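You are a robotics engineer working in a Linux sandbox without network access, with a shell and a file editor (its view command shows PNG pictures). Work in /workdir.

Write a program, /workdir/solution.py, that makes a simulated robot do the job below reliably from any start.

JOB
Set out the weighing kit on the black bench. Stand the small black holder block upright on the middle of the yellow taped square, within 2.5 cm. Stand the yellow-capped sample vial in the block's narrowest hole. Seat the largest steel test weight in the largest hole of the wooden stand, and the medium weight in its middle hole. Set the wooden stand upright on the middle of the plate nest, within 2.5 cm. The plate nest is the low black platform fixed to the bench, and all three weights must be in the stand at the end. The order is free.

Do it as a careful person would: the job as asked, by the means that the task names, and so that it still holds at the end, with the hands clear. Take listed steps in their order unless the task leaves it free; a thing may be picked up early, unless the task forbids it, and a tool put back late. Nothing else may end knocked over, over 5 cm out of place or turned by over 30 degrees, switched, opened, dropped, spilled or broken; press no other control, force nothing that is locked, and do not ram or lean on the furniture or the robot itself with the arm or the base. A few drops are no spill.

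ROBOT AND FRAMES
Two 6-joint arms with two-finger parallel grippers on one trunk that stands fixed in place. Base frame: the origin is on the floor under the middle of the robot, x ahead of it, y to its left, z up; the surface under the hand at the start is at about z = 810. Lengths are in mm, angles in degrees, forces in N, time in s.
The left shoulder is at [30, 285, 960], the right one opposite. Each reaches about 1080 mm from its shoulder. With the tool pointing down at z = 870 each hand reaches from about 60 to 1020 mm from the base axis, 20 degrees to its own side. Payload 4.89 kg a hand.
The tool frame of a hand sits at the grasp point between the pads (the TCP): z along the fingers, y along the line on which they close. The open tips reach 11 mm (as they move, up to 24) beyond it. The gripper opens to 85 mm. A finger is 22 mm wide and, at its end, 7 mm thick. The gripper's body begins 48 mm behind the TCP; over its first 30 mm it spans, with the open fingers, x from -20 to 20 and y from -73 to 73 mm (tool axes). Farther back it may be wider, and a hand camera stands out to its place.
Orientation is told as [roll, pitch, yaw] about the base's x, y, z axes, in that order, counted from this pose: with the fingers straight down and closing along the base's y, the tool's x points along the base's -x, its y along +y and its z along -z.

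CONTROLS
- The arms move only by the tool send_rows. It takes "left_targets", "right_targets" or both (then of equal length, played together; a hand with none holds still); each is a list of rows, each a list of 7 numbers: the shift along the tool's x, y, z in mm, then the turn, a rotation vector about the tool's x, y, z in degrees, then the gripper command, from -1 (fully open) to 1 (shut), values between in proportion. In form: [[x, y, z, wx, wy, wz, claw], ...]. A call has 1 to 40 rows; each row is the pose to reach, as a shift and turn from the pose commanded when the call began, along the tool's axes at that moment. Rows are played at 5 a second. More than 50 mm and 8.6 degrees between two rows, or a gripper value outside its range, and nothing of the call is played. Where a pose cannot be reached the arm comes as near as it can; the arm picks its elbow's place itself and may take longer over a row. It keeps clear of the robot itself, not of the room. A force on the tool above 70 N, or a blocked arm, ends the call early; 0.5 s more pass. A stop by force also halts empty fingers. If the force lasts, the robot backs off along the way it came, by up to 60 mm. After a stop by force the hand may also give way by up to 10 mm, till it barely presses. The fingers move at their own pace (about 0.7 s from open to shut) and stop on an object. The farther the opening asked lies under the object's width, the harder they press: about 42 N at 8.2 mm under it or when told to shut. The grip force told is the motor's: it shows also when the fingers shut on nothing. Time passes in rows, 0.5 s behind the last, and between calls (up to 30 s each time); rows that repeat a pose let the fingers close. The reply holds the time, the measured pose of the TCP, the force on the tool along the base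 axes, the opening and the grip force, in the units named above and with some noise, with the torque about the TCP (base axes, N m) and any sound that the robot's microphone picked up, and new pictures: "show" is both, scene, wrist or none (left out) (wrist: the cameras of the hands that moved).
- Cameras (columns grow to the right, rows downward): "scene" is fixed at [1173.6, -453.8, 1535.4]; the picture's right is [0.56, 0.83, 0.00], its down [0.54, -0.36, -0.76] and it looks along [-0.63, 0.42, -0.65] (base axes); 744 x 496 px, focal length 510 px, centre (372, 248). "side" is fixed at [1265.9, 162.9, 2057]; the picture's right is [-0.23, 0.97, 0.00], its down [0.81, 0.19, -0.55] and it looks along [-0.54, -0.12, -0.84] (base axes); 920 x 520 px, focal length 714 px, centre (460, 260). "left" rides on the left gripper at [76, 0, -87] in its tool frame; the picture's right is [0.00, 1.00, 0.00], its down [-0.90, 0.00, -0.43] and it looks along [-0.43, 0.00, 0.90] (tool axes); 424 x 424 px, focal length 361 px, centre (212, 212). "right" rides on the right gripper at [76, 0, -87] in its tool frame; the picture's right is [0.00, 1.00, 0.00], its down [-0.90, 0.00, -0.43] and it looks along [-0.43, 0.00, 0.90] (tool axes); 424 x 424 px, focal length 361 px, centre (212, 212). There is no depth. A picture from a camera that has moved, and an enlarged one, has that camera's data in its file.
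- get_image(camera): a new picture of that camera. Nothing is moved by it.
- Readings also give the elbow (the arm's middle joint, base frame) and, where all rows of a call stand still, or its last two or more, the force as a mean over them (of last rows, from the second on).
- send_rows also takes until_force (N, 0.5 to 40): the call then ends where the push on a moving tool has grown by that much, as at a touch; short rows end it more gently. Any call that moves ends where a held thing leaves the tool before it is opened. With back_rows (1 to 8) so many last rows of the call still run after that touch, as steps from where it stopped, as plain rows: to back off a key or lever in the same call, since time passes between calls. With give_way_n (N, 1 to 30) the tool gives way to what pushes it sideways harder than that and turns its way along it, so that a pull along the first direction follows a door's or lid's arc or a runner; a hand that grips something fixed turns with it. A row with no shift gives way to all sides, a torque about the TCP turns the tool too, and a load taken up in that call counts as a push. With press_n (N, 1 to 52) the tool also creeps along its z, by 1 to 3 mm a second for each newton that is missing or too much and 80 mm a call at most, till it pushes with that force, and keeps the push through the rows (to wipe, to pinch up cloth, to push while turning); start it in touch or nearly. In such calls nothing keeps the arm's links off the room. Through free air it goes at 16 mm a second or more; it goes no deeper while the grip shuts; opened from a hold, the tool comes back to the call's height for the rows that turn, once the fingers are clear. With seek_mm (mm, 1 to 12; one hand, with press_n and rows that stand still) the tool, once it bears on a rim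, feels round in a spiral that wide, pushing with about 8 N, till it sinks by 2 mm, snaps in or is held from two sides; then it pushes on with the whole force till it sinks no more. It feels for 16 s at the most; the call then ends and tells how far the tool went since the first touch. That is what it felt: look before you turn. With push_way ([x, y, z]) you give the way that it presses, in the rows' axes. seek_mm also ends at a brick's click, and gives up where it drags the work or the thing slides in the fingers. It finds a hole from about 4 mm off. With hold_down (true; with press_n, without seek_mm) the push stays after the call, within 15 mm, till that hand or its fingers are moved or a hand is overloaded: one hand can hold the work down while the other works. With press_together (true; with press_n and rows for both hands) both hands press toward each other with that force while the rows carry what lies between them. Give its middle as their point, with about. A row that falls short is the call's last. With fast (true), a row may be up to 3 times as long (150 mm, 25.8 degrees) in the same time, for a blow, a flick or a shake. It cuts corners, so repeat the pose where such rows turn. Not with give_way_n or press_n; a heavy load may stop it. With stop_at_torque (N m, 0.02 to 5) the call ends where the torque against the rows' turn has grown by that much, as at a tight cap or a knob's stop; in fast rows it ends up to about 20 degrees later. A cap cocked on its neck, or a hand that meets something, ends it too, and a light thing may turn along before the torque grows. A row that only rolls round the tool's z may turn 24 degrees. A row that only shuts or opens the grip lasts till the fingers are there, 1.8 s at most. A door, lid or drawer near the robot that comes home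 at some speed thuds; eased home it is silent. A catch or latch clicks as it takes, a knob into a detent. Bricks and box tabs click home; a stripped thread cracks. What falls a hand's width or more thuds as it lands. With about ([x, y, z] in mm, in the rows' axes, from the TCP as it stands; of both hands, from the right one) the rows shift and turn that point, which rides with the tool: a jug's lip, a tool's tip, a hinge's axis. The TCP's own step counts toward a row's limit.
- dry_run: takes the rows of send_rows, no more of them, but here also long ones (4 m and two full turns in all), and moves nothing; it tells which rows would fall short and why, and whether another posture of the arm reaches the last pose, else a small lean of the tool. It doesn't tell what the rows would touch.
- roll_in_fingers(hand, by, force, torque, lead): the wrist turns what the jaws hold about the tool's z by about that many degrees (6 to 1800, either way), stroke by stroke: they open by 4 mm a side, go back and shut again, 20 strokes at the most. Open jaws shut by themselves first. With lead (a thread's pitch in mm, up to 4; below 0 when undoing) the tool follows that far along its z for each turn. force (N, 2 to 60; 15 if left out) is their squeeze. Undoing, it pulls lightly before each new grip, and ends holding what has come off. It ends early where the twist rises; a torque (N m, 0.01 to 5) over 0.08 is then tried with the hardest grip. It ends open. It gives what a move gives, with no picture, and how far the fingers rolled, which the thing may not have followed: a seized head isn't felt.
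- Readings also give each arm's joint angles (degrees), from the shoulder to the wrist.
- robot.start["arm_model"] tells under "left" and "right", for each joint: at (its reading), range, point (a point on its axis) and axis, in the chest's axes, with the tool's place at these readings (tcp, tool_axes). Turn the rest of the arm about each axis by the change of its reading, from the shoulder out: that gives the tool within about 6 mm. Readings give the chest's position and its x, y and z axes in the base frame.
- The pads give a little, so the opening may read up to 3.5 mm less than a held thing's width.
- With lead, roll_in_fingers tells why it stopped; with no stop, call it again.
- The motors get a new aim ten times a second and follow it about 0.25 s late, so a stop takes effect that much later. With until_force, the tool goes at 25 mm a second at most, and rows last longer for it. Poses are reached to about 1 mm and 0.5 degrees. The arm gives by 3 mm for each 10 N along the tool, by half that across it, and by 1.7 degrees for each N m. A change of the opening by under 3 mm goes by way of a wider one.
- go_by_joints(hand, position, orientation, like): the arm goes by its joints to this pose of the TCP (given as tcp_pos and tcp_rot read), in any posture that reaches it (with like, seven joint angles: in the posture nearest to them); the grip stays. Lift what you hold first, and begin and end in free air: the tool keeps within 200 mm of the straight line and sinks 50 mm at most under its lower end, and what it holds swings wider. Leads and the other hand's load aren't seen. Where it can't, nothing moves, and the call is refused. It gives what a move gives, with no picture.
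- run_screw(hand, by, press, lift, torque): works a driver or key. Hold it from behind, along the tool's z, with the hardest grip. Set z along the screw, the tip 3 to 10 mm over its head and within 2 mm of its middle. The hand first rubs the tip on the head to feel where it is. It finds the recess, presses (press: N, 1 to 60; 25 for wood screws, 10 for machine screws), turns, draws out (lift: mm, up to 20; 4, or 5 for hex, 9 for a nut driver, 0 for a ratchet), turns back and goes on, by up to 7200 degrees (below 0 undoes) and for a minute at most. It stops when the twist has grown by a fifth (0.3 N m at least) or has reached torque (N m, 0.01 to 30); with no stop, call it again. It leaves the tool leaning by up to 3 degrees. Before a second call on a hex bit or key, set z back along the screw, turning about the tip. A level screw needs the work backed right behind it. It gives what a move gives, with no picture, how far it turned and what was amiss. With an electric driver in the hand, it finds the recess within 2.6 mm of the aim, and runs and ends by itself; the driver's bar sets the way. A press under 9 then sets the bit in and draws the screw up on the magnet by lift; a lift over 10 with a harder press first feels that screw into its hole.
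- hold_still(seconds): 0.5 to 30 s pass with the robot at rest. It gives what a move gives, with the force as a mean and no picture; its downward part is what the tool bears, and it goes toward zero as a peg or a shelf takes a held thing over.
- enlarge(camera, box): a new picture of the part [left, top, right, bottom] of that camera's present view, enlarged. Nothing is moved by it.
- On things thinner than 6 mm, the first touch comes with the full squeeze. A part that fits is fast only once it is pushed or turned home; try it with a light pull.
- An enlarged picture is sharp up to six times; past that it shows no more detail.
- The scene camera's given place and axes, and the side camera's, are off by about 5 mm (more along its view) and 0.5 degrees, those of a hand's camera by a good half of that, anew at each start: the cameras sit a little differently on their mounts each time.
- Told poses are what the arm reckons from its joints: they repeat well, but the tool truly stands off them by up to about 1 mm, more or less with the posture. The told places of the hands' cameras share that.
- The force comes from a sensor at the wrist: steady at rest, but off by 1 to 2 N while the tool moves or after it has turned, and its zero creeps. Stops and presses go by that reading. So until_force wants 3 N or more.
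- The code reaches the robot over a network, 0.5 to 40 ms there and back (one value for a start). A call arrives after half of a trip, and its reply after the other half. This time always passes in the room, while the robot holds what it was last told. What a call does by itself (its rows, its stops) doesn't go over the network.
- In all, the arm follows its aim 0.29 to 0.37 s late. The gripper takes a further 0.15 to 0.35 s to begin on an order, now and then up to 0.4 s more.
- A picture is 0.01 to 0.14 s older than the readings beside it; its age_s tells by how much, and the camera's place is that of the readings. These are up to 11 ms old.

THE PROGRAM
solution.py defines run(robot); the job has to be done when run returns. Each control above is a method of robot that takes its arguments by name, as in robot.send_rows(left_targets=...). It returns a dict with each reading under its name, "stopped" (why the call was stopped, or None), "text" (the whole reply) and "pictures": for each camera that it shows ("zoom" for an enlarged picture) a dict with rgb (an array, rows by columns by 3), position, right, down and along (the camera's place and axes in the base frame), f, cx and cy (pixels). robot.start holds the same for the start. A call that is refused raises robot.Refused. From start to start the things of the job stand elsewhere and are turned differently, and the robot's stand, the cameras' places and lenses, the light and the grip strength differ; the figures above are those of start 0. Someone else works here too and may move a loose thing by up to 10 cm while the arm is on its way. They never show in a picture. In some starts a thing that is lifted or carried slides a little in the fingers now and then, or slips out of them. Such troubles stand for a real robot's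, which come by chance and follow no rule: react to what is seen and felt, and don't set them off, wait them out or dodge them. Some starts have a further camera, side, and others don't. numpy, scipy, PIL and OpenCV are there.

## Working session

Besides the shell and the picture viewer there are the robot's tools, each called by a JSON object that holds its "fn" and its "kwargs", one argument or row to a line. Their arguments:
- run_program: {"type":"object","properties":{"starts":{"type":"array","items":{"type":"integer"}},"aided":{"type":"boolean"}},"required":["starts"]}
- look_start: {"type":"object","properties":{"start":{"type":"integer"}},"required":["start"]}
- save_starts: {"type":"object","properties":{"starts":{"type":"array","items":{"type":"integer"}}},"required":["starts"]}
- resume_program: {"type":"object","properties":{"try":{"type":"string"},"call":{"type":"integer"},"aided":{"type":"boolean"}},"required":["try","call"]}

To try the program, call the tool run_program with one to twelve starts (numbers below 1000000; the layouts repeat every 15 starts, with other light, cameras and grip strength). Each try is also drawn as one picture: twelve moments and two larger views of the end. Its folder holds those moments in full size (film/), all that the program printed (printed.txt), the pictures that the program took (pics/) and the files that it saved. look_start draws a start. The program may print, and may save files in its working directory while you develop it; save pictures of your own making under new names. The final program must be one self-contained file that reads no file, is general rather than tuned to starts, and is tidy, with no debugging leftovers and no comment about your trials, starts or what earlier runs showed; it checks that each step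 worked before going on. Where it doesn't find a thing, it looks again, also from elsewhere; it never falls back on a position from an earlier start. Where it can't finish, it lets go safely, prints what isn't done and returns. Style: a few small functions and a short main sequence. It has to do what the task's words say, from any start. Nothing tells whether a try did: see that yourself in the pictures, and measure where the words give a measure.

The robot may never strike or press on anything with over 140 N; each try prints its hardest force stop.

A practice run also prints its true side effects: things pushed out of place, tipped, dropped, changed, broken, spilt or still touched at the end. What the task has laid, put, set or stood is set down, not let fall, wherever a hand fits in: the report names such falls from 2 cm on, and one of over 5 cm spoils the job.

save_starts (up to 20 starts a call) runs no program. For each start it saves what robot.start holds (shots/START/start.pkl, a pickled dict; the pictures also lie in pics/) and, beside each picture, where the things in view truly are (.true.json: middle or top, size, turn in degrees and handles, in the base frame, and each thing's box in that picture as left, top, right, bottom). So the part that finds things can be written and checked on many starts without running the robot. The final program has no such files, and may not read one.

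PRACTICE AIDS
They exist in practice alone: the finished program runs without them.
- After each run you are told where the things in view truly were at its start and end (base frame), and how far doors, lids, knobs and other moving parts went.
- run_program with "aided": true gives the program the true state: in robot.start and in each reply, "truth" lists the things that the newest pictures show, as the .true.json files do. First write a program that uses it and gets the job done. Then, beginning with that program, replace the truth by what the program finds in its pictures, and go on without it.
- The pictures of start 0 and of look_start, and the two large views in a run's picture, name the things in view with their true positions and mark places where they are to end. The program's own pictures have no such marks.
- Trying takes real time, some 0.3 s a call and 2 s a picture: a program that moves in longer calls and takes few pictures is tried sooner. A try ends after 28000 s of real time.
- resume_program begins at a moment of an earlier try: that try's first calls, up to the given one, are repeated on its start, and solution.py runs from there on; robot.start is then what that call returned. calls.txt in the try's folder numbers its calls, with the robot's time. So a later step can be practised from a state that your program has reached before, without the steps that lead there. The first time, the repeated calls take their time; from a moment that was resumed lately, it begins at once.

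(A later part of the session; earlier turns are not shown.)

```bash
cd /workdir; ls; ls dev runs; cat dev/aided1.py
```

```text
dev
pics
runs
shots
solution.py
start0
dev:
a.png
aided1.py
b.png
boxes.py
cal.pkl
cal.py
core1.py
dbg.py
ev.pkl
ev.py
lib0.py
m0.png
m1.png
m2.png
meas.py
ov.py
sheet.py
t.py
truth.py
vis1.py

runs:
002_start0
003_start2
004_start2
004_start3
004_start9
005_start0
005_start1
005_start10
005_start11
005_start12
005_start14
005_start4
005_start5
005_start6
005_start7
005_start8
005_start9
import itertools, pickle
import numpy as np
import cv2
from scipy.spatial.transform import Rotation

BENCH = 810.0
OPEN = 85.0
UP = np.array([0.0, 0.0, 1.0])
FINGERS_DOWN = np.diag([-1.0, 1.0, -1.0])
FIXTURES = [(217,-332,48,84,340,0),(366,173,41,19,130,0),(243,163,42,62,29,0),(359,173,28,12,177,0),(475,122,85,16,48,-55),(250,620,125,230,115,0),
   (800,-120,150,110,45,0),(790,-335,180,130,340,0),(800,130,130,110,130,0),(590,55,80,20,22,0),(850,-90,150,120,450,0)]+[(243+i*38,163+j*58,10,12,37,0) for i in(-1,1) for j in (-1,1)]

class Trouble(Exception):
    pass

def turn(yaw, tilt=0.0):
    return Rotation.from_euler("yz", np.stack(np.broadcast_arrays(tilt, yaw), -1), degrees=True).as_matrix()

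def tool_axes(pose):
    return turn(pose[..., 3], pose[..., 4]) @ FINGERS_DOWN

def tip_reach(opening):
    return np.interp(opening, [0, 20, 35, 55, 70, 85], [24.3, 24.5, 23.4, 20.3, 16.5, 11.2])

def raised(pose, mm):
    return pose + [0, 0, mm, 0, 0]

def backed(pose, mm):
    return pose - np.r_[mm * tool_axes(pose)[:, 2], 0, 0]

def steps(poses, mm=30.0, degrees=7.0):
    path = []
    for a, b in zip(poses, poses[1:]):
        n = max(np.linalg.norm((b - a)[:3]) / mm, np.linalg.norm((b - a)[3:]) / degrees)
        path.extend(np.linspace(a, b, int(np.ceil(n)) + 1)[1:])
    return np.array(path or poses[-1:])

def hand_balls(opening):
    half, tip = opening / 2, tip_reach(opening)
    balls = [(x, s * (half + 4), tip - back, 5) for s in (-1, 1) for x in (-7, 7) for back in (4, 14)]
    for s in (-1, 1):
        balls += [(0, s * (half + 7), tip - 28, 13), (0, s * (half + 17), tip - 48, 17), (0, s * 55, -68, 21)]
    return np.array(balls + [(0, 0, -85, 40), (0, 0, -120, 45), (-45, 0, -85, 28), (80, 0, -98, 27)])

def arm_balls(side, poses):
    s = 1 if side == "right" else -1
    base, axes = np.array([60.0, -420.0 * s, 960.0]), tool_axes(poses)
    along = axes[:, :, 2]
    wrist = poses[:, :3] - 242 * along - base
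    heading = np.arctan2(wrist[:, 1], wrist[:, 0]) - s * np.arcsin(134 / np.hypot(*wrist.T[:2]).clip(134))
    ahead = np.stack([np.cos(heading), np.sin(heading), 0 * heading], -1)
    inward = s * np.cross(UP, ahead)
    link = s * np.cross(along, inward)
    link /= np.linalg.norm(link, axis=1, keepdims=True)
    knuckle = wrist - 100 * link
    out, up = (knuckle * ahead).sum(1), knuckle[:, 2]
    span = np.hypot(out, up)
    rise = np.arctan2(up, out) + np.arccos(((425**2 + span**2 - 392**2) / (850 * span)).clip(-1, 1))
    elbow = 425 * (np.cos(rise)[:, None] * ahead + np.sin(rise)[:, None] * UP)
    fits = (span < 808) & (span > 150) & (out > 0) & ((axes[:, :, 0] * link).sum(1) < np.cos(np.radians(9)))
    links = [(0 * inward, 160 * inward, 68, 3), (138 * inward, elbow + 138 * inward, 58, 8),
             (elbow, elbow + 140 * inward, 63, 3), (elbow + 7 * inward, knuckle - 127 * inward, 50, 11),
             (knuckle - 147 * inward, knuckle, 50, 5), (knuckle, wrist + 10 * link, 50, 3),
             (wrist - 20 * along, wrist + 90 * along, 48, 4)]
    balls = [np.c_[base + a + t * (b - a), np.full(len(a), r)] for a, b, r, n in links for t in np.linspace(0, 1, n)]
    return np.stack(balls, 1), fits

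def box_gap(balls, boxes):
    boxes = np.array(boxes, float)
    dx, dy, up = (balls[..., None, i] - boxes[:, k] for i, k in enumerate((0, 1, 4)))
    c, s = np.cos(np.radians(boxes[:, 5])), np.sin(np.radians(boxes[:, 5]))
    out = np.stack([abs(c * dx + s * dy) - boxes[:, 2], abs(c * dy - s * dx) - boxes[:, 3], up])
    return (np.linalg.norm(out.clip(0), axis=0) - balls[..., 3:]).min((-1, -2))

def ball_gap(a, b):
    a, b = a[:, :, None], b[:, None]
    return (np.linalg.norm(a[..., :3] - b[..., :3], axis=-1) - a[..., 3] - b[..., 3]).min((1, 2))

class Arm:
    def __init__(self, robot, side):
        self.robot, self.side, self.reply = robot, side, robot.start
        self.other, self.asked, self.load = None, OPEN, np.zeros((0, 4))
        self.rest = np.array([420, 400 if side == "left" else -400, 1330, 0, 0.0])

    def read(self, name):
        return np.array(self.reply[f"{self.side}_{name}"])

    @property
    def pose(self):
        return np.r_[self.read("tcp_pos"), self.read("tcp_rot")[[2, 1]]]

    def room(self, poses, boxes, opening=None):
        arm, fits = arm_balls(self.side, poses)
        local = np.vstack([hand_balls(self.read("opening") if opening is None else opening), self.load])
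        hand = np.repeat(local[None], len(poses), 0)
        hand[..., :3] = poses[:, None, :3] + np.einsum("pij,bj->pbi", tool_axes(poses), local[:, :3])
        balls = np.hstack([arm[:, 3:], hand])
        gaps = [box_gap(balls, boxes), ball_gap(balls, arm_balls(self.other.side, self.other.rest[None])[0]),
                ball_gap(hand, arm[:, :22])]
        return np.where(fits, np.min(gaps, 0), -999)

    def play(self, path, **options):
        axes = Rotation.from_euler("xyz", self.read("tcp_rot"), degrees=True).as_matrix() @ FINGERS_DOWN
        shifts = (path[:, :3] - self.read("tcp_pos")) @ axes
        turns = Rotation.from_matrix(axes.T @ tool_axes(path)).as_rotvec(degrees=True)
        rows = np.c_[shifts, turns, np.full(len(path), 1 - 2 * self.asked / OPEN)]
        self.reply = self.robot.send_rows(**{f"{self.side}_targets": rows.tolist()}, **options)
        if self.reply['stopped']: print('   stop:', self.reply['time_s'], self.reply['stopped'][:110])
        return not self.reply["stopped"]

    def follow(self, path, **options):
        return all(self.play(path[i:i + 40], **options) for i in range(0, len(path), 40))

    def line(self, goal, mm=20.0, **options):
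        start = self.pose
        start[3] += 360 * np.round((goal[3] - start[3]) / 360)
        return self.follow(np.vstack([steps([start, goal], mm), goal]), **options)

    def grip(self, opening):
        self.asked = opening
        self.reply = self.robot.send_rows(**{f"{self.side}_targets": [[0] * 6 + [1 - 2 * opening / OPEN]] * 2})

    def route(self, goal, boxes):
        start, ways = self.pose, []
        need = min(4, *self.room(np.array([start, goal]), boxes) - 1)
        for wrap in (-360, 0, 360):
            end = goal + [0, 0, 0, wrap, 0]
            if abs(end[3] - start[3]) > 350:
                continue
            ways.append([start, end])
            for z in max(start[2], end[2]) + np.array([0, 15, 30, 50, 90, 180]):
                a, b = raised(start, z - start[2]), raised(end, z - end[2])
                ways += [[start, a, b, end], [start, a, end], [start, b, end]]
                for x, dy, share in itertools.product((330, 450, 570), (-200, -100, 0, 100, 200), (0, 0.5, 1)):
                    via = np.r_[x, (a[1] + b[1]) / 2 + dy, z, a[3:] + share * (b - a)[3:]]
                    ways += [[start, via, end], [start, a, via, b, end]]
        for way in sorted(ways, key=lambda w: np.linalg.norm(np.diff(w, axis=0) * [1, 1, 1, 2, 2], axis=1).sum()):
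            if self.room(steps(way, 12), boxes).min() > max(need, -900):
                return way
        raise Trouble("no clear way for the arm")

    def travel(self, goal, boxes):
        way = self.route(goal, boxes)
        if not self.follow(np.vstack([steps(way), way[-1]])) or np.linalg.norm((self.pose - goal)[:3]) > 6:
            raise Trouble(f"the {self.side} arm did not arrive: {self.reply['stopped']} {self.pose} {goal}")
np.set_printoptions(precision=1,suppress=True,linewidth=160)
NAMES={'big':'hundred gram test weight','med':'fifty gram test weight','stand':'test weight stand','block':'vial holder block','vial':'sample vial','square':'yellow taped square','nest':'plate nest','small':'twenty gram test weight','plate':'microplate','rack':'vial rack'}
class Job:
    def __init__(s,robot):
        s.robot=robot; s.arms=[Arm(robot,'left'),Arm(robot,'right')]; s.arms[0].other,s.arms[1].other=s.arms[::-1]
        s.T={}; s.pics=[]; s.rackv=[]; s.absorb(robot.start)
        s.sq=s.pos('square')
    def absorb(s,r):
        for t in r.get('truth') or []:
            for k,n in NAMES.items():
                if t['name']==n:
                    if k=='vial' and t['foot_top_z']==[813,859] and t['yaw'] in (-71,-102,-104): continue
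                    s.T[k]=t
    def pos(s,k):
        t=s.T[k]; return np.array(t['top']) if 'top' in t else np.array([*t['centre'][:2],t['foot_top_z'][0]])
    def boxes(s,*skip):
        B=[(s.sq[0]+x,s.sq[1]+y,a,b,BENCH+h,w) for x,y,a,b,h,w in FIXTURES]+[(0,0,3000,3000,BENCH,0),(0,0,45,45,2500,0)]
        for k,t in s.T.items():
            if k not in skip and 'centre' in t: B.append((*t['centre'][:2],t['size'][0]/2+2,t['size'][1]/2+2,861 if k=='rack' else t['foot_top_z'][1]+3,t['yaw']))
        if 'plate' not in s.T: B.append((430,s.sq[1]+140,130,80,829,0))
        if 'rack' not in s.T: B.append((440,s.sq[1]+310,110,80,861,0))
        return B
    def snap(s,arm,tag):
        r=s.robot.get_image(camera=arm.side); s.absorb(r)
        p=dict(r['pictures'][arm.side]); p.update(tag=tag,truth=r['truth'],T=dict(s.T),tcp=arm.read('tcp_pos'),rot=arm.read('tcp_rot'),arm=arm.side,opening=float(arm.read('opening')))
        s.pics.append(p)
    def go(s,arm,pose,*skip):
        if np.linalg.norm(arm.other.pose-arm.other.rest)>20: arm.other.travel(arm.other.rest,s.boxes())
        arm.travel(pose,s.boxes(*skip))
    def view(s,pt,dist,tag):
        C=[]
        for arm in s.arms:
            P=np.array([[0,0,0,y,t] for y in range(-180,180,15) for t in (15,0,-15,30,45)],float)
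            P[:,:3]=pt-tool_axes(P)@(np.array([76,0,-87])+dist*np.array([-.35,0,.937]))
            ok=arm.room(P,s.boxes())>15
            C+=[(abs(p[4]-15)*12+np.linalg.norm((p-arm.pose)[:3])/3+abs(p[3]-arm.pose[3]),i,arm.side,arm,p) for i,p in enumerate(P[ok])]
        if not C: print('no view',pt); return
        *_,arm,p=min(C); s.go(arm,p); s.snap(arm,tag)
    def state(s,arm,k,w):
        s.absorb(arm.reply); t=s.T[k]
        print(' ',k,w,'t',arm.reply['time_s'],'rel',(np.array(t['centre'])-arm.pose[:3])@tool_axes(arm.pose),'tilt',t['tilt'],'foot',t['foot_top_z'][0],'open',arm.read('opening'),arm.read('grasp_force'),'F',arm.read('wrist_force'))
    def transfer(s,k,dest,dyaws,off,tip,width,yaws,tilts,depth,skip):
        def options(arms):
            C=[]; B=s.boxes(k,*skip)
            for arm in arms:
              for tilt in tilts:
                for y in yaws:
                    t=s.T[k]; c=s.pos(k)+turn(t['yaw'])@off
                    g=backed(np.r_[c+tip*UP,(t['yaw']+y+180)%360-180,tilt],tip_reach(width)-(8 if k=='block' else 0))
                    r=arm.room(np.array([g,backed(g,60),raised(g,25)]),s.boxes(k,*(skip if k=='stand' else ())),width+22).min()
                    if r<0: continue
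                    for dy in dyaws:
                        d=np.r_[dest()+turn(dy-t['yaw'])@(g[:3]-s.pos(k)),(dy+y+180)%360-180,tilt] if k in('stand','block') else np.r_[dest()+turn(dy-g[3])@(g[:3]-s.pos(k)),dy,tilt]
                        r2=arm.room(np.array([d,raised(d,45),backed(d,60)]),B,width+22).min()
                        if r2>0: C.append(((k=='block')*abs((y+45)%90-45)*2+abs(tilt)*(1 if k=='block' else 3)+(tilt<0)*30+abs(g[3])*.2+abs(d[3]-g[3])*.2-2*min(r,20)-2*min(r2,20)+np.linalg.norm(g[:2]-arm.rest[:2])*.03,len(C),arm,g,d))
            if not C: raise Trouble('no grasp '+k)
            return min(C)[2:]
        arm,g,d=options(s.arms); print(k,arm.side,g,d)
        for _ in range(3):
            p0=s.pos(k); s.go(arm,backed(g,60)); s.snap(arm,'hover '+k)
            if np.linalg.norm(p0-s.pos(k))<3: break
            print('  moved by',s.pos(k)-p0); arm,g,d=options(s.arms)
        arm.grip(85 if k=='block' else width+22); arm.line(g,5,until_force=8); arm.grip(0); s.state(arm,k,'gripped'); s.snap(arm,'gripped '+k)
        t=s.T[k]; pts=[s.pos(k)+turn(t['yaw'])@np.array([i*(t['size'][0]/2-5),j*(t['size'][1]/2-5),3]) for i in(-1,-.33,.33,1) for j in (-1,1)]
        arm.load=np.c_[(np.array(pts)-g[:3])@tool_axes(g),np.full(8,14)]
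        try:
            if not arm.line(raised(g,25),8): raise Trouble('lift')
            s.state(arm,k,'lifted')
            s.go(arm,raised(d,depth+16),k,*(skip if k=='stand' else ()))
        finally: arm.load=np.zeros((0,4)); s.snap(arm,'carried '+k); s.state(arm,k,'carried')
        if arm.read('opening')<5: raise Trouble('lost')
        arm.line(raised(d,depth+4),5); arm.line(raised(d,-3),1.5,until_force=4); s.state(arm,k,'down'); print('   left',arm.pose[2]-d[2])
        if depth and arm.pose[2]-d[2]>4:
            arm.play(np.array([arm.pose]*3),press_n=4,seek_mm=3); s.state(arm,k,'sought'); print('   left',arm.pose[2]-d[2])
        arm.grip(min(85,width+14)); arm.line(backed(arm.pose,60),10); arm.grip(85); s.snap(arm,'placed '+k); print('  end',s.pos(k)-dest(),s.T[k]['tilt'])
def run(robot):
    J=Job(robot)
    try:
        for a in J.arms: a.line(np.r_[430,a.pose[1],a.pose[2]+20,0,0],35); a.line(np.r_[400,a.pose[1],1200,0,0],35); a.line(a.rest,35)
        for dx,dy in [(-170,220),(-170,-220),(60,-180),(300,0),(480,-80)]: J.view(J.sq+[dx,dy,0],420,'survey')
        for a in J.arms[::-1]:
            for y,t,b in [(0,0,150),(80,15,130),(-80,0,200)]:
                p=backed(np.r_[J.sq,y+(20 if a.side=='right' else -20),t],b)
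                if a.room(p[None],J.boxes())[0]>5: J.go(a,p); J.snap(a,'calib')
        hole=lambda k,o: (lambda: J.pos(k)+turn(J.T[k]['yaw'])@np.array(o))
        Y=range(0,360,15); Z=np.zeros(3)
        for args in [('big',hole('stand',(-32.3,0,6)),(90,-90),Z,13,22,Y,(0,),10,('stand','med','small')),
                     ('med',hole('stand',(3,0,6)),(90,-90),Z,12,18,Y,(0,),10,('stand','big','small')),
                     ('stand',lambda:J.pos('nest'),(90,-90),np.array([-10,0,0]),3,42,(0,180),(0,),0,('big','med','small')),
                     ('block',lambda:J.sq,range(0,360,30),Z,30,51,[a+b for a in (0,90,180,270) for b in (0,-10,10,-20,20)],(0,15,25,35,40,45,55,65,-15,-25,-35,-40),0,()),
                     ('vial',hole('block',(-12.5,13.9,25)),range(-180,180,15),Z,29.5,15,Y,(0,10,-10,20,-20,30,-30),28,('block',))]:
            try:
                J.transfer(*args)
            except Trouble as e:
                print('TROUBLE',args[0],e)
                for a in J.arms:
                    if np.linalg.norm(a.pose-a.rest)>20:
                        print(a.reply['text'].split('chest axes')[1][60:])
                        a.grip(85); a.line(backed(a.pose,80)); J.snap(a,'lost '+args[0]); print(J.T[args[0]])
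    finally:
        pickle.dump(J.pics,open('pics.pkl','wb'))
        print(' '*3000,end='')
```

```bash
cd /workdir; cat dev/vis1.py; cat dev/cal.py; cat dev/ev.py; cat dev/sheet.py; cat dev/truth.py
```

```text
import numpy as np, cv2
from dataclasses import dataclass
from scipy import ndimage
from scipy.optimize import least_squares
from scipy.spatial.transform import Rotation
from core1 import turn, tool_axes, BENCH, UP, FINGERS_DOWN
np.set_printoptions(precision=2,suppress=True,linewidth=170)

def ring(x, y, z, radius, shade=0, arc=180, count=24):
    a = np.radians(arc * ((2 * np.arange(count) + 1) / count - 1))
    return np.stack(np.broadcast_arrays(x + radius * np.cos(a), y + radius * np.sin(a), z, -np.sin(a), np.cos(a), 0, shade, 0), -1)

def stroke(a, b, shade=0, count=8):
    way = np.subtract(b, a)
    return np.array([[*(a + way * (k + 1) / (count + 1)), *way / np.linalg.norm(way), shade, 0] for k in range(count)])

def frame(x, y, z, shade=0, count=8):
    c = [(x, y, z), (-x, y, z), (-x, -y, z), (x, -y, z)]
    return np.vstack([stroke(c[i - 1], c[i], shade, count) for i in range(4)])

def warm(edges):
    return edges + np.eye(8)[7]

def barrel(radius, low, high, count):
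    return np.vstack([ring(0, 0, low, radius, 0, 80, count)] + [stroke((0, y, low), (0, y, high), 0, count) for y in (-radius, radius)])

@dataclass(eq=False)
class Thing:
    name: str
    size: tuple
    edges: np.ndarray
    period: int = 360
    @property
    def round(self): return self.size[0]==self.size[1] and self.size[2]>0

def weight(name, d, h, knob=.415, sh=.77):
    return Thing(name, (d, d, h), np.vstack([ring(0, 0, h - 0.8, knob * d), ring(0, 0, sh * h, d / 2 - .2, 0, 100, 12), barrel(d / 2, 0.5, sh * h, 6)]))

TH = dict(
 square=Thing('square', (106, 106, 0), warm(np.vstack([frame(53, 53, 0, 1), frame(45, 45, 0, -1)])), 90),
 nest=Thing('nest', (129, 87, 29), np.vstack([ring(13.5, 13.5, 29, 5.4, 1), ring(-13.5, -13.5, 29, 5.4, 1), frame(62.5, 41.5, 29, 0, 5)]), 180),
 stand=Thing('stand', (104, 42, 16), np.vstack([warm(frame(52, 21, 16, 1, 12)), ring(-32.3, 0, 16, 12, -1), ring(3, 0, 16, 10, -1), ring(34.3, 0, 16, 7.5, -1, count=12)])),
 block=Thing('block', (46, 51, 53), np.vstack([ring(8, -7.1, 52, 10.5, -1), ring(-12.5, 13.9, 52, 8, -1), ring(-12.8, -13.7, 52, 4.2, -1, count=12), ring(14.2, 15.3, 52, 4.2, -1, count=12), frame(23, 25.5, 53, 0, 3)])),
 vial=Thing('vial', (15, 15, 46), np.vstack([warm(ring(0, 0, 45.7, 6.7, 1)), warm(ring(0,0,46,3.2,-1,count=12)), barrel(7.3, 1, 31, 4), barrel(6.7, 39, 45, 2)])),
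 big=weight('big', 22, 39), med=weight('med', 18, 30), small=weight('small', 13, 23))

def sample(image, pixels):
    flat = (pixels.reshape(1, -1, 2) - 0.5).astype(np.float32)
    return cv2.remap(image, flat, None, cv2.INTER_LINEAR).reshape(pixels.shape[:-1] + image.shape[2:])

def slopes(grey):
    return np.dstack([ndimage.gaussian_filter(grey, 0.9, order) for order in ((0, 1), (1, 0))])

class View:
    def __init__(self, picture, error=np.zeros(6), opening=None):
        self.rgb = picture["rgb"].astype(np.float32)
        self.focal, self.centre = picture["f"], np.array([picture["cx"], picture["cy"]])
        self.told = np.array(picture["position"]), np.array([picture[k] for k in ("right", "down", "along")])
        self.correct(error)
        cast = np.median((self.rgb + 1) / (self.rgb.mean(2, keepdims=True) + 1), (0, 1))
        self.layers = self.rgb / cast @ np.float32([[0.4, 0.7], [0.5, 0.3], [0.1, -1]])
        self.grey = self.layers[..., 0]
        row, column = np.indices(self.grey.shape)
        self.clear = np.ones_like(self.grey)
        if opening is not None:
            self.clear[(row > 262) & (abs(column - 212) > 118) if opening > 80 else row > 228 + (abs(column-212)-70).clip(0,60)] = 0
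        self.slope = np.dstack([slopes(self.layers[..., k]) for k in (0, 1)])
        self.grain = 3 * np.median(np.linalg.norm(self.slope[..., :2], axis=2))

    def correct(self, error):
        position, axes = self.told
        self.position, self.axes = position + error[:3] @ axes, Rotation.from_rotvec(error[3:], degrees=True).as_matrix() @ axes

    def project(self, points):
        local = (points - self.position) @ self.axes.T
        return self.centre + self.focal * local[..., :2] / local[..., 2:].clip(1)

    def outline(self, thing, pose):
        axes = turn(*pose[3:])
        if thing.round:
            x, y, _ = (self.position - pose[:3]) @ axes
            axes = axes @ turn(np.degrees(np.arctan2(y, x)))
        points = pose[:3] + thing.edges[:, :3] @ axes.T
        pixels = self.project(points)
        along = self.project(points + thing.edges[:, 3:6] @ axes.T) - pixels
        return pixels, along[:, ::-1] * [1, -1] / (np.linalg.norm(along, axis=1, keepdims=True) + 1e-9)

    def slope_at(self, thing, pixels):
        both = sample(self.slope, pixels)
        return np.where(thing.edges[:, 7:], both[..., 2:], both[..., :2])

    def match(self, thing, pose):
        pixels, normals = self.outline(thing, pose)
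        slope, seen, shade = self.slope_at(thing, pixels), sample(self.clear, pixels), thing.edges[:, 6]
        across, total = (slope * normals).sum(1), (slope**2).sum(1)
        agree = np.where(shade * across < 0, -0 * total, 2 * across**2 - total) / (total + self.grain**2)
        return (agree * seen).sum() / max(seen.sum(), 0.7 * len(seen))

    def snap(self, thing, pose, reach):
        pixels, normals = self.outline(thing, pose)
        offsets = np.linspace(-reach, reach, 21)
        across = (self.slope_at(thing, pixels + offsets[:, None, None] * normals) * normals).sum(2).T
        shade = thing.edges[:, 6:7]
        strength = np.where(shade, (shade * across).clip(0), abs(across))
        best = offsets[(strength * (1 - 0.5 * (offsets / reach) ** 2)).argmax(1)]
        near = [(self.slope_at(thing, pixels + (best + d)[:, None] * normals) * normals).sum(1) for d in (-1, 0, 1)]
        best = best + ((near[2] - near[0]) / (4 * near[1] - 2 * near[0] - 2 * near[2] + 1e-9)).clip(-.7, .7)
        peak = strength.max(1)
        trust = sample(self.clear, pixels) * peak / np.hypot(peak, 2 * self.grain)
        return pixels + best[:, None] * normals, normals * trust[:, None]

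    def refine(self, thing, pose, reaches=(3, 2, 1.5)):
        free = [0, 1] if thing.round and not pose[4] else [0, 1, 3]
        for reach in reaches:
            targets, normals = self.snap(thing, pose, reach)
            gaps = np.array([((targets - self.outline(thing, p)[0]) * normals).sum(1) for p in [pose, *(pose + .1 * np.eye(5)[free])]])
            pose = pose + solve((gaps[0] - gaps[1:]).T / .1, gaps[0], np.full(len(free), 5.)) @ np.eye(5)[free]
        return pose

    def search(self, thing, around, radius, lying=False, count=6):
        scale = np.linalg.norm(self.position - around) / self.focal
        scale = max(scale, thing.size[0] / 45)
        lift, tilt = (thing.size[0] / 2, 90) if lying else (0, 0)
        level = lift if lying else thing.size[2]
        ticks = np.arange(-radius - thing.size[0], radius + thing.size[0], scale)
        grid = around + np.stack(np.broadcast_arrays(ticks, ticks[:, None], level), -1)
        pixels = (self.project(grid) - 0.5).astype(np.float32)
        slope = slopes(cv2.remap(self.layers[..., int(thing.edges[0, 7])], pixels, None, cv2.INTER_LINEAR, borderMode=cv2.BORDER_REPLICATE)) @ [1, 1j]
        field = cv2.remap(self.clear, pixels, None, cv2.INTER_NEAREST) * slope**2 / (abs(slope) ** 2 + 4*self.grain**2)
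        field = np.dstack([field.real, field.imag]).astype(np.float32)
        yaws = [0] if thing.round and not lying else np.arange(0, thing.period, 6)
        half, scores = int(np.linalg.norm(thing.size) / scale), []
        for yaw in yaws:
            axes = turn(yaw, tilt) @ turn(180 * lying)
            points, along = thing.edges[:, :3] @ axes.T, (thing.edges[:, 3:6] @ axes.T) @ [1, 1j, 0]
            flat = lying | (abs(points[:, 2] - level) < 1.5)
            kernel = np.zeros((2 * half + 1,) * 2, np.complex64)
            np.add.at(kernel, tuple(np.round(points[flat, 1::-1] / scale).astype(int).T + half), -along[flat] ** 2)
            scores.append(sum(cv2.filter2D(field[..., i], -1, k, borderType=cv2.BORDER_CONSTANT) for i, k in enumerate((kernel.real, kernel.imag))))
        scores = np.array(scores)
        peaks = np.argwhere((scores == ndimage.maximum_filter(scores, 5)) & (scores > 0.4 * scores.max()))
        peaks = peaks[np.argsort(-scores[tuple(peaks.T)])[:count]]
        poses = [self.refine(thing, np.r_[grid[i, j, :2], around[2] + lift, yaws[k], tilt]) for k, i, j in peaks]
        return sorted(((self.match(thing, p), p) for p in poses), key=lambda found: -found[0])

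def solve(rates, gaps, spread):
    step, trust = 0, np.ones(len(gaps))
    for _ in range(6):
        step = np.linalg.solve(rates.T * trust @ rates + np.diag(0.25 / spread**2), rates.T * trust @ gaps)
        trust = 1 / (1 + ((gaps - rates @ step) / 0.5) ** 2)
    return step

def calibrate(views, poses, thing):
    snaps = [view.snap(thing, pose, 4) for view, pose in zip(views, poses)]
    def gaps(x):
        out = [x[:6] / [8, 8, 8, 0.8, 0.8, 0.8]]
        for view, (targets, normals) in zip(views, snaps):
            view.correct(x[:6])
            out.append(((targets - view.outline(thing, poses[0] + [x[6], x[7], 0, x[8], 0])[0]) * normals).sum(1) + x[9] * thing.edges[:, 6] * np.linalg.norm(normals, axis=1))
        return np.concatenate(out)
    r = least_squares(gaps, np.zeros(10), loss="soft_l1", f_scale=0.3)
    r = least_squares(gaps, r.x, loss="cauchy", f_scale=0.3)
    return r
from vis1 import *
import pickle,glob,time
CAL={}
for f in sorted(glob.glob('../runs/00[45]_*/pics.pkl')):
    P=pickle.load(open(f,'rb'))
    for arm in ('left','right'):
        C=[p for p in P if p['tag']=='calib' and p['arm']==arm]
        if len(C)<2: print(f,arm,'few'); continue
        sq=np.array(C[0]['T']['square']['top']); V=[View(p,opening=85) for p in C]; t=time.time()
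        F=[v.search(TH['square'],sq,100)[0] for v in V]
        poses=[p-[0,0,0,90*round(p[3]/90),0] for s,p in F]
        r=calibrate(V,poses,TH['square']); CAL[f,arm]=r.x[:6]
        g=r.fun[6:].reshape(len(C),2,-1)
        print(f[8:-9],arm[0],np.array([s for s,p in F]),r.x[:6],poses[0][:2]+r.x[6:8]-sq[:2],'bloom',r.x[9:],'res',np.median(abs(r.fun)).round(2),np.median(g,axis=(0,2)),'%.1f'%V[0].grain)
pickle.dump(CAL,open('cal.pkl','wb'))
from vis1 import *
import pickle,glob,time,sys,collections
CAL=pickle.load(open('cal.pkl','rb'))
R=collections.defaultdict(list)
for f in sorted(glob.glob('../runs/005_*/pics.pkl')):
    P=pickle.load(open(f,'rb'))
    for i,p in enumerate(P):
        if p['tag'] not in('survey',) and not p['tag'].startswith('hover'): continue
        v=View(p,CAL[f,p['arm']],85); d=np.array([0,-40/361,1])@v.axes; ctr=v.position+d*(810-v.position[2])/d[2]
        for k in (sys.argv[1:] or ['big','med','vial','block','stand','nest']):
            if p['tag']=='hover block' and k!='block' or p['tag']=='hover stand' and k in('big','med'): continue
            t=p['T'][k]; pose=np.r_[t.get('centre',t.get('top'))[:2],810,t['yaw'],0.]
            vis=sample(v.clear,v.outline(TH[k],pose)[0]).mean()>.95 and t.get('tilt',0)==0 and t.get('foot_top_z',[810])[0]==810
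            F=v.search(TH[k],ctr,np.linalg.norm(ctr-v.position)*.62)
            tp=[(s,q) for s,q in F if np.linalg.norm((q-pose)[:2])<5]; fp=[(s,q) for s,q in F if np.linalg.norm((q-pose)[:2])>=5]
            R[k,p['tag'][:5]].append((f[17:-9],i,vis,tp[0][0] if tp else 0,fp[0][0] if fp else 0,(tp[0][1]-pose)[:3]@turn(p['rot'][2]) if tp else np.zeros(3),fp[0][1] if fp else None))
for key,L in sorted(R.items()):
    V=[l for l in L if l[2]]; E=np.array([l[5][:2] for l in V if l[3]])
    print(key,len(V),'TP',np.percentile([l[3] for l in V],[0,10,50]) if V else '',[l[:2] for l in sorted(V,key=lambda l:l[3])[:3]],'FP',np.percentile([l[4] for l in L],[50,90,100]),[l[:2] for l in sorted(L,key=lambda l:-l[4])[:3]],'err',E.mean(0) if V else '',E.std(0) if V else '')
pickle.dump(R,open('ev.pkl','wb'))
import pickle,numpy as np,cv2,sys
from PIL import Image
def sheet(ims,labels,out,cols=4,size=318):
    T=[]
    for im,l in zip(ims,labels):
        t=cv2.resize(np.ascontiguousarray(im),(size,size),interpolation=cv2.INTER_AREA if im.shape[0]>size else cv2.INTER_CUBIC); cv2.putText(t,str(l),(3,13),0,.42,(0,255,0),1); T.append(t)
    T+= [T[0]*0]*(-len(T)%cols)
    Image.fromarray(np.vstack([np.hstack(T[i:i+cols]) for i in range(0,len(T),cols)])).save(out)
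if __name__=='__main__':
    P=pickle.load(open(f'/workdir/runs/{sys.argv[1]}/pics.pkl','rb'))
    idx=eval(sys.argv[2]) if len(sys.argv)>2 else range(len(P))
    idx=[i for i in idx if i<len(P)]
    sheet([P[i]['rgb'] for i in idx],[f"{i} {P[i].get('tag','')}" for i in idx],'/workdir/dev/a.png',*map(int,sys.argv[3:]))
import json,glob,pickle
def truth(s):
    T={}
    for f in glob.glob(f'/workdir/shots/{s}/pics/*.true.json'):
        for t in json.load(open(f))['things']:
            T[(t['name'],tuple(t.get('centre',t.get('top'))))]=t
    return T
if __name__=='__main__':
  for s in range(20):
    d=pickle.load(open(f'/workdir/shots/{s}/start.pkl','rb'))
    print('==',s,list(d['pictures']),d['left_tcp_pos'],d['right_tcp_pos'],d['chest position'],d['pictures']['scene']['position'],d['pictures']['scene']['f'],d['pictures']['left']['f'])
    for k,t in sorted(truth(s).items()):
        print('  ',k[0],k[1],t.get('size'),t.get('yaw'),t.get('tilt',''))
```

```bash
cd /workdir; python3 dev/sheet.py 005_start5 "range(30)" 6 260; ls runs/005_start5 runs/005_start5/film; cat runs/005_start5/printed.txt | head -60
```

```text
runs/005_start5:
calls.txt
film
film.png
pics
pics.pkl
printed.txt
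solution.py

runs/005_start5/film:
00_0s.png
01_14s.png
02_34s.png
03_53s.png
04_72s.png
05_88s.png
06_108s.png
07_121s.png
08_148s.png
09_172s.png
10_225s.png
11_242s.png
big right [497.  -20.  847.4 -82.    0. ] [368.  180.3 853.4 -90.    0. ]
  big gripped t 87.6 rel [ 0.1 -0.2 18.1] tilt 0 foot 810.0 open 21.7 31.4 F [-0.4  1.1  0.3]
  big lifted t 89.3 rel [-0.1 -0.3 17.7] tilt 0 foot 835.0 open 21.7 32.2 F [ 0.   0.7 -1. ]
  big carried t 92.0 rel [-0.  -0.3 18. ] tilt 0 foot 842.0 open 21.7 31.7 F [-0.2  0.5 -0.6]
   stop: 96.7 stopped in row 13 (right hand): the force on the tool changed by as much as was asked; the commanded pose now 
  big down t 96.7 rel [-0.1 -0.2 18.4] tilt 0 foot 816.0 open 21.7 31.7 F [0.2 0.2 0.1]
   left 0.046666666666624224
  end [ 0.  -0.3  0. ] 0
med left [329.  228.  846.5  88.    0. ] [368.  145.  852.5  90.    0. ]
  med gripped t 119.1 rel [-0.2 -0.2 21.2] tilt 0 foot 810.0 open 17.7 32.2 F [ 0.2 -0.1 -0.2]
  med lifted t 120.8 rel [ 0.8  0.4 21.8] tilt 0 foot 835.0 open 17.7 31.9 F [-0.5  0.3 -0.9]
  med carried t 123.2 rel [ 0.4 -0.6 21.2] tilt 0 foot 842.0 open 17.7 31.7 F [ 0.   0.4 -1. ]
   stop: 127.7 stopped in row 13 (left hand): the force on the tool changed by as much as was asked; the commanded pose now l
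  med down t 127.7 rel [ 0.4 -0.1 21.4] tilt 0 foot 816.0 open 17.7 31.8 F [-0.3 -0.6  0.5]
   left -0.08000000000004093
  end [0. 0. 0.] 0
stand left [368.  158.  835.3 -90.    0. ] [735.  363.  864.3 -90.    0. ]
  stand gripped t 146.8 rel [-9.7 -0.3 17. ] tilt 0 foot 810.0 open 41.9 31.2 F [ 0.4 -0.3  0.4]
  stand lifted t 148.5 rel [-9.5 -0.2 17.2] tilt 0 foot 835.0 open 41.9 31.7 F [ 0.3 -0.1 -2.6]
  stand carried t 152.7 rel [-9.4 -0.  17.5] tilt 0 foot 856.0 open 41.9 32.0 F [ 0.8 -0.1 -1.4]
   stop: 156.0 stopped in row 6 (left hand): the force on the tool changed by as much as was asked; the commanded pose now li
  stand down t 156.0 rel [-9.7  0.4 17.1] tilt 0 foot 839.0 open 41.9 31.6 F [-0.4  0.  -1.1]
   left -0.21500000000003183
  end [0. 0. 0.] 0
block left [1020.8   48.   850.6  147.    35. ] [488.3 196.4 850.6 120.   35. ]
  block gripped t 179.1 rel [-2.7  0.3 15.5] tilt 0 foot 810.0 open 50.8 31.3 F [0.2 1.  0.6]
  block lifted t 180.8 rel [-1.8  0.7 15.5] tilt 1 foot 835.0 open 50.8 31.4 F [-0.5 -0.5 -1.3]
  block carried t 185.5 rel [-9.1 -0.3 40.8] tilt 0 foot 810.0 open 51.1 32.1 F [ 4.7 -1.1 25.3]
TROUBLE block the left arm did not arrive: None [488.5 195.4 874.3 119.6  36.2] [488.3 196.4 866.6 120.   35. ]
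-0.0002, 1.0]]
{'name': 'vial holder block', 'centre': [496.0, 181.0, 836.0], 'size': [46.0, 51.0, 53.0], 'yaw': 121.0, 'tilt': 0, 'foot_top_z': [810.0, 863.0]}
vial right [498. -83. 864.  -6.   0.] [490.5 163.1 889.    0.    0. ]
  vial gripped t 225.2 rel [-0.   0.5 31.5] tilt 0 foot 810.0 open 14.9 32.1 F [-0.1  1.1  0.3]
  vial lifted t 226.8 rel [ 0.1  0.5 31.3] tilt 0 foot 834.0 open 14.9 31.9 F [0.7 0.7 0.2]
  vial carried t 229.7 rel [ 0.4 -0.3 31.5] tilt 0 foot 878.0 open 14.9 31.8 F [0.7 1.1 0. ]
   stop: 236.6 stopped in row 24 (right hand): the force on the tool changed by as much as was asked; the commanded pose now 
  vial down t 236.6 rel [-0.3 -0.1 31.2] tilt 0 foot 835.0 open 14.9 31.8 F [-0.7  0.   1.3]
   left 0.25
  end [ 0.5 -0.1  0. ] 0
                                                                                                                                                                                                                                                                                                                                                                                                                                                                                                                                                                                                                                                                                                                                                                                                                                                                                                                                                                                                                                                                                                                                                                                                                                                                                                                                                                                                                                                                                                                                                                                                                                                                                               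                                                                                                                                                                                                                                                                                                                                                                                                                                                                                                                                                                                                                                                                                                                                                                                                                                                                                                                                                                                                                                                                                                                                                                                                                                                                                                                                                                                                                         
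```

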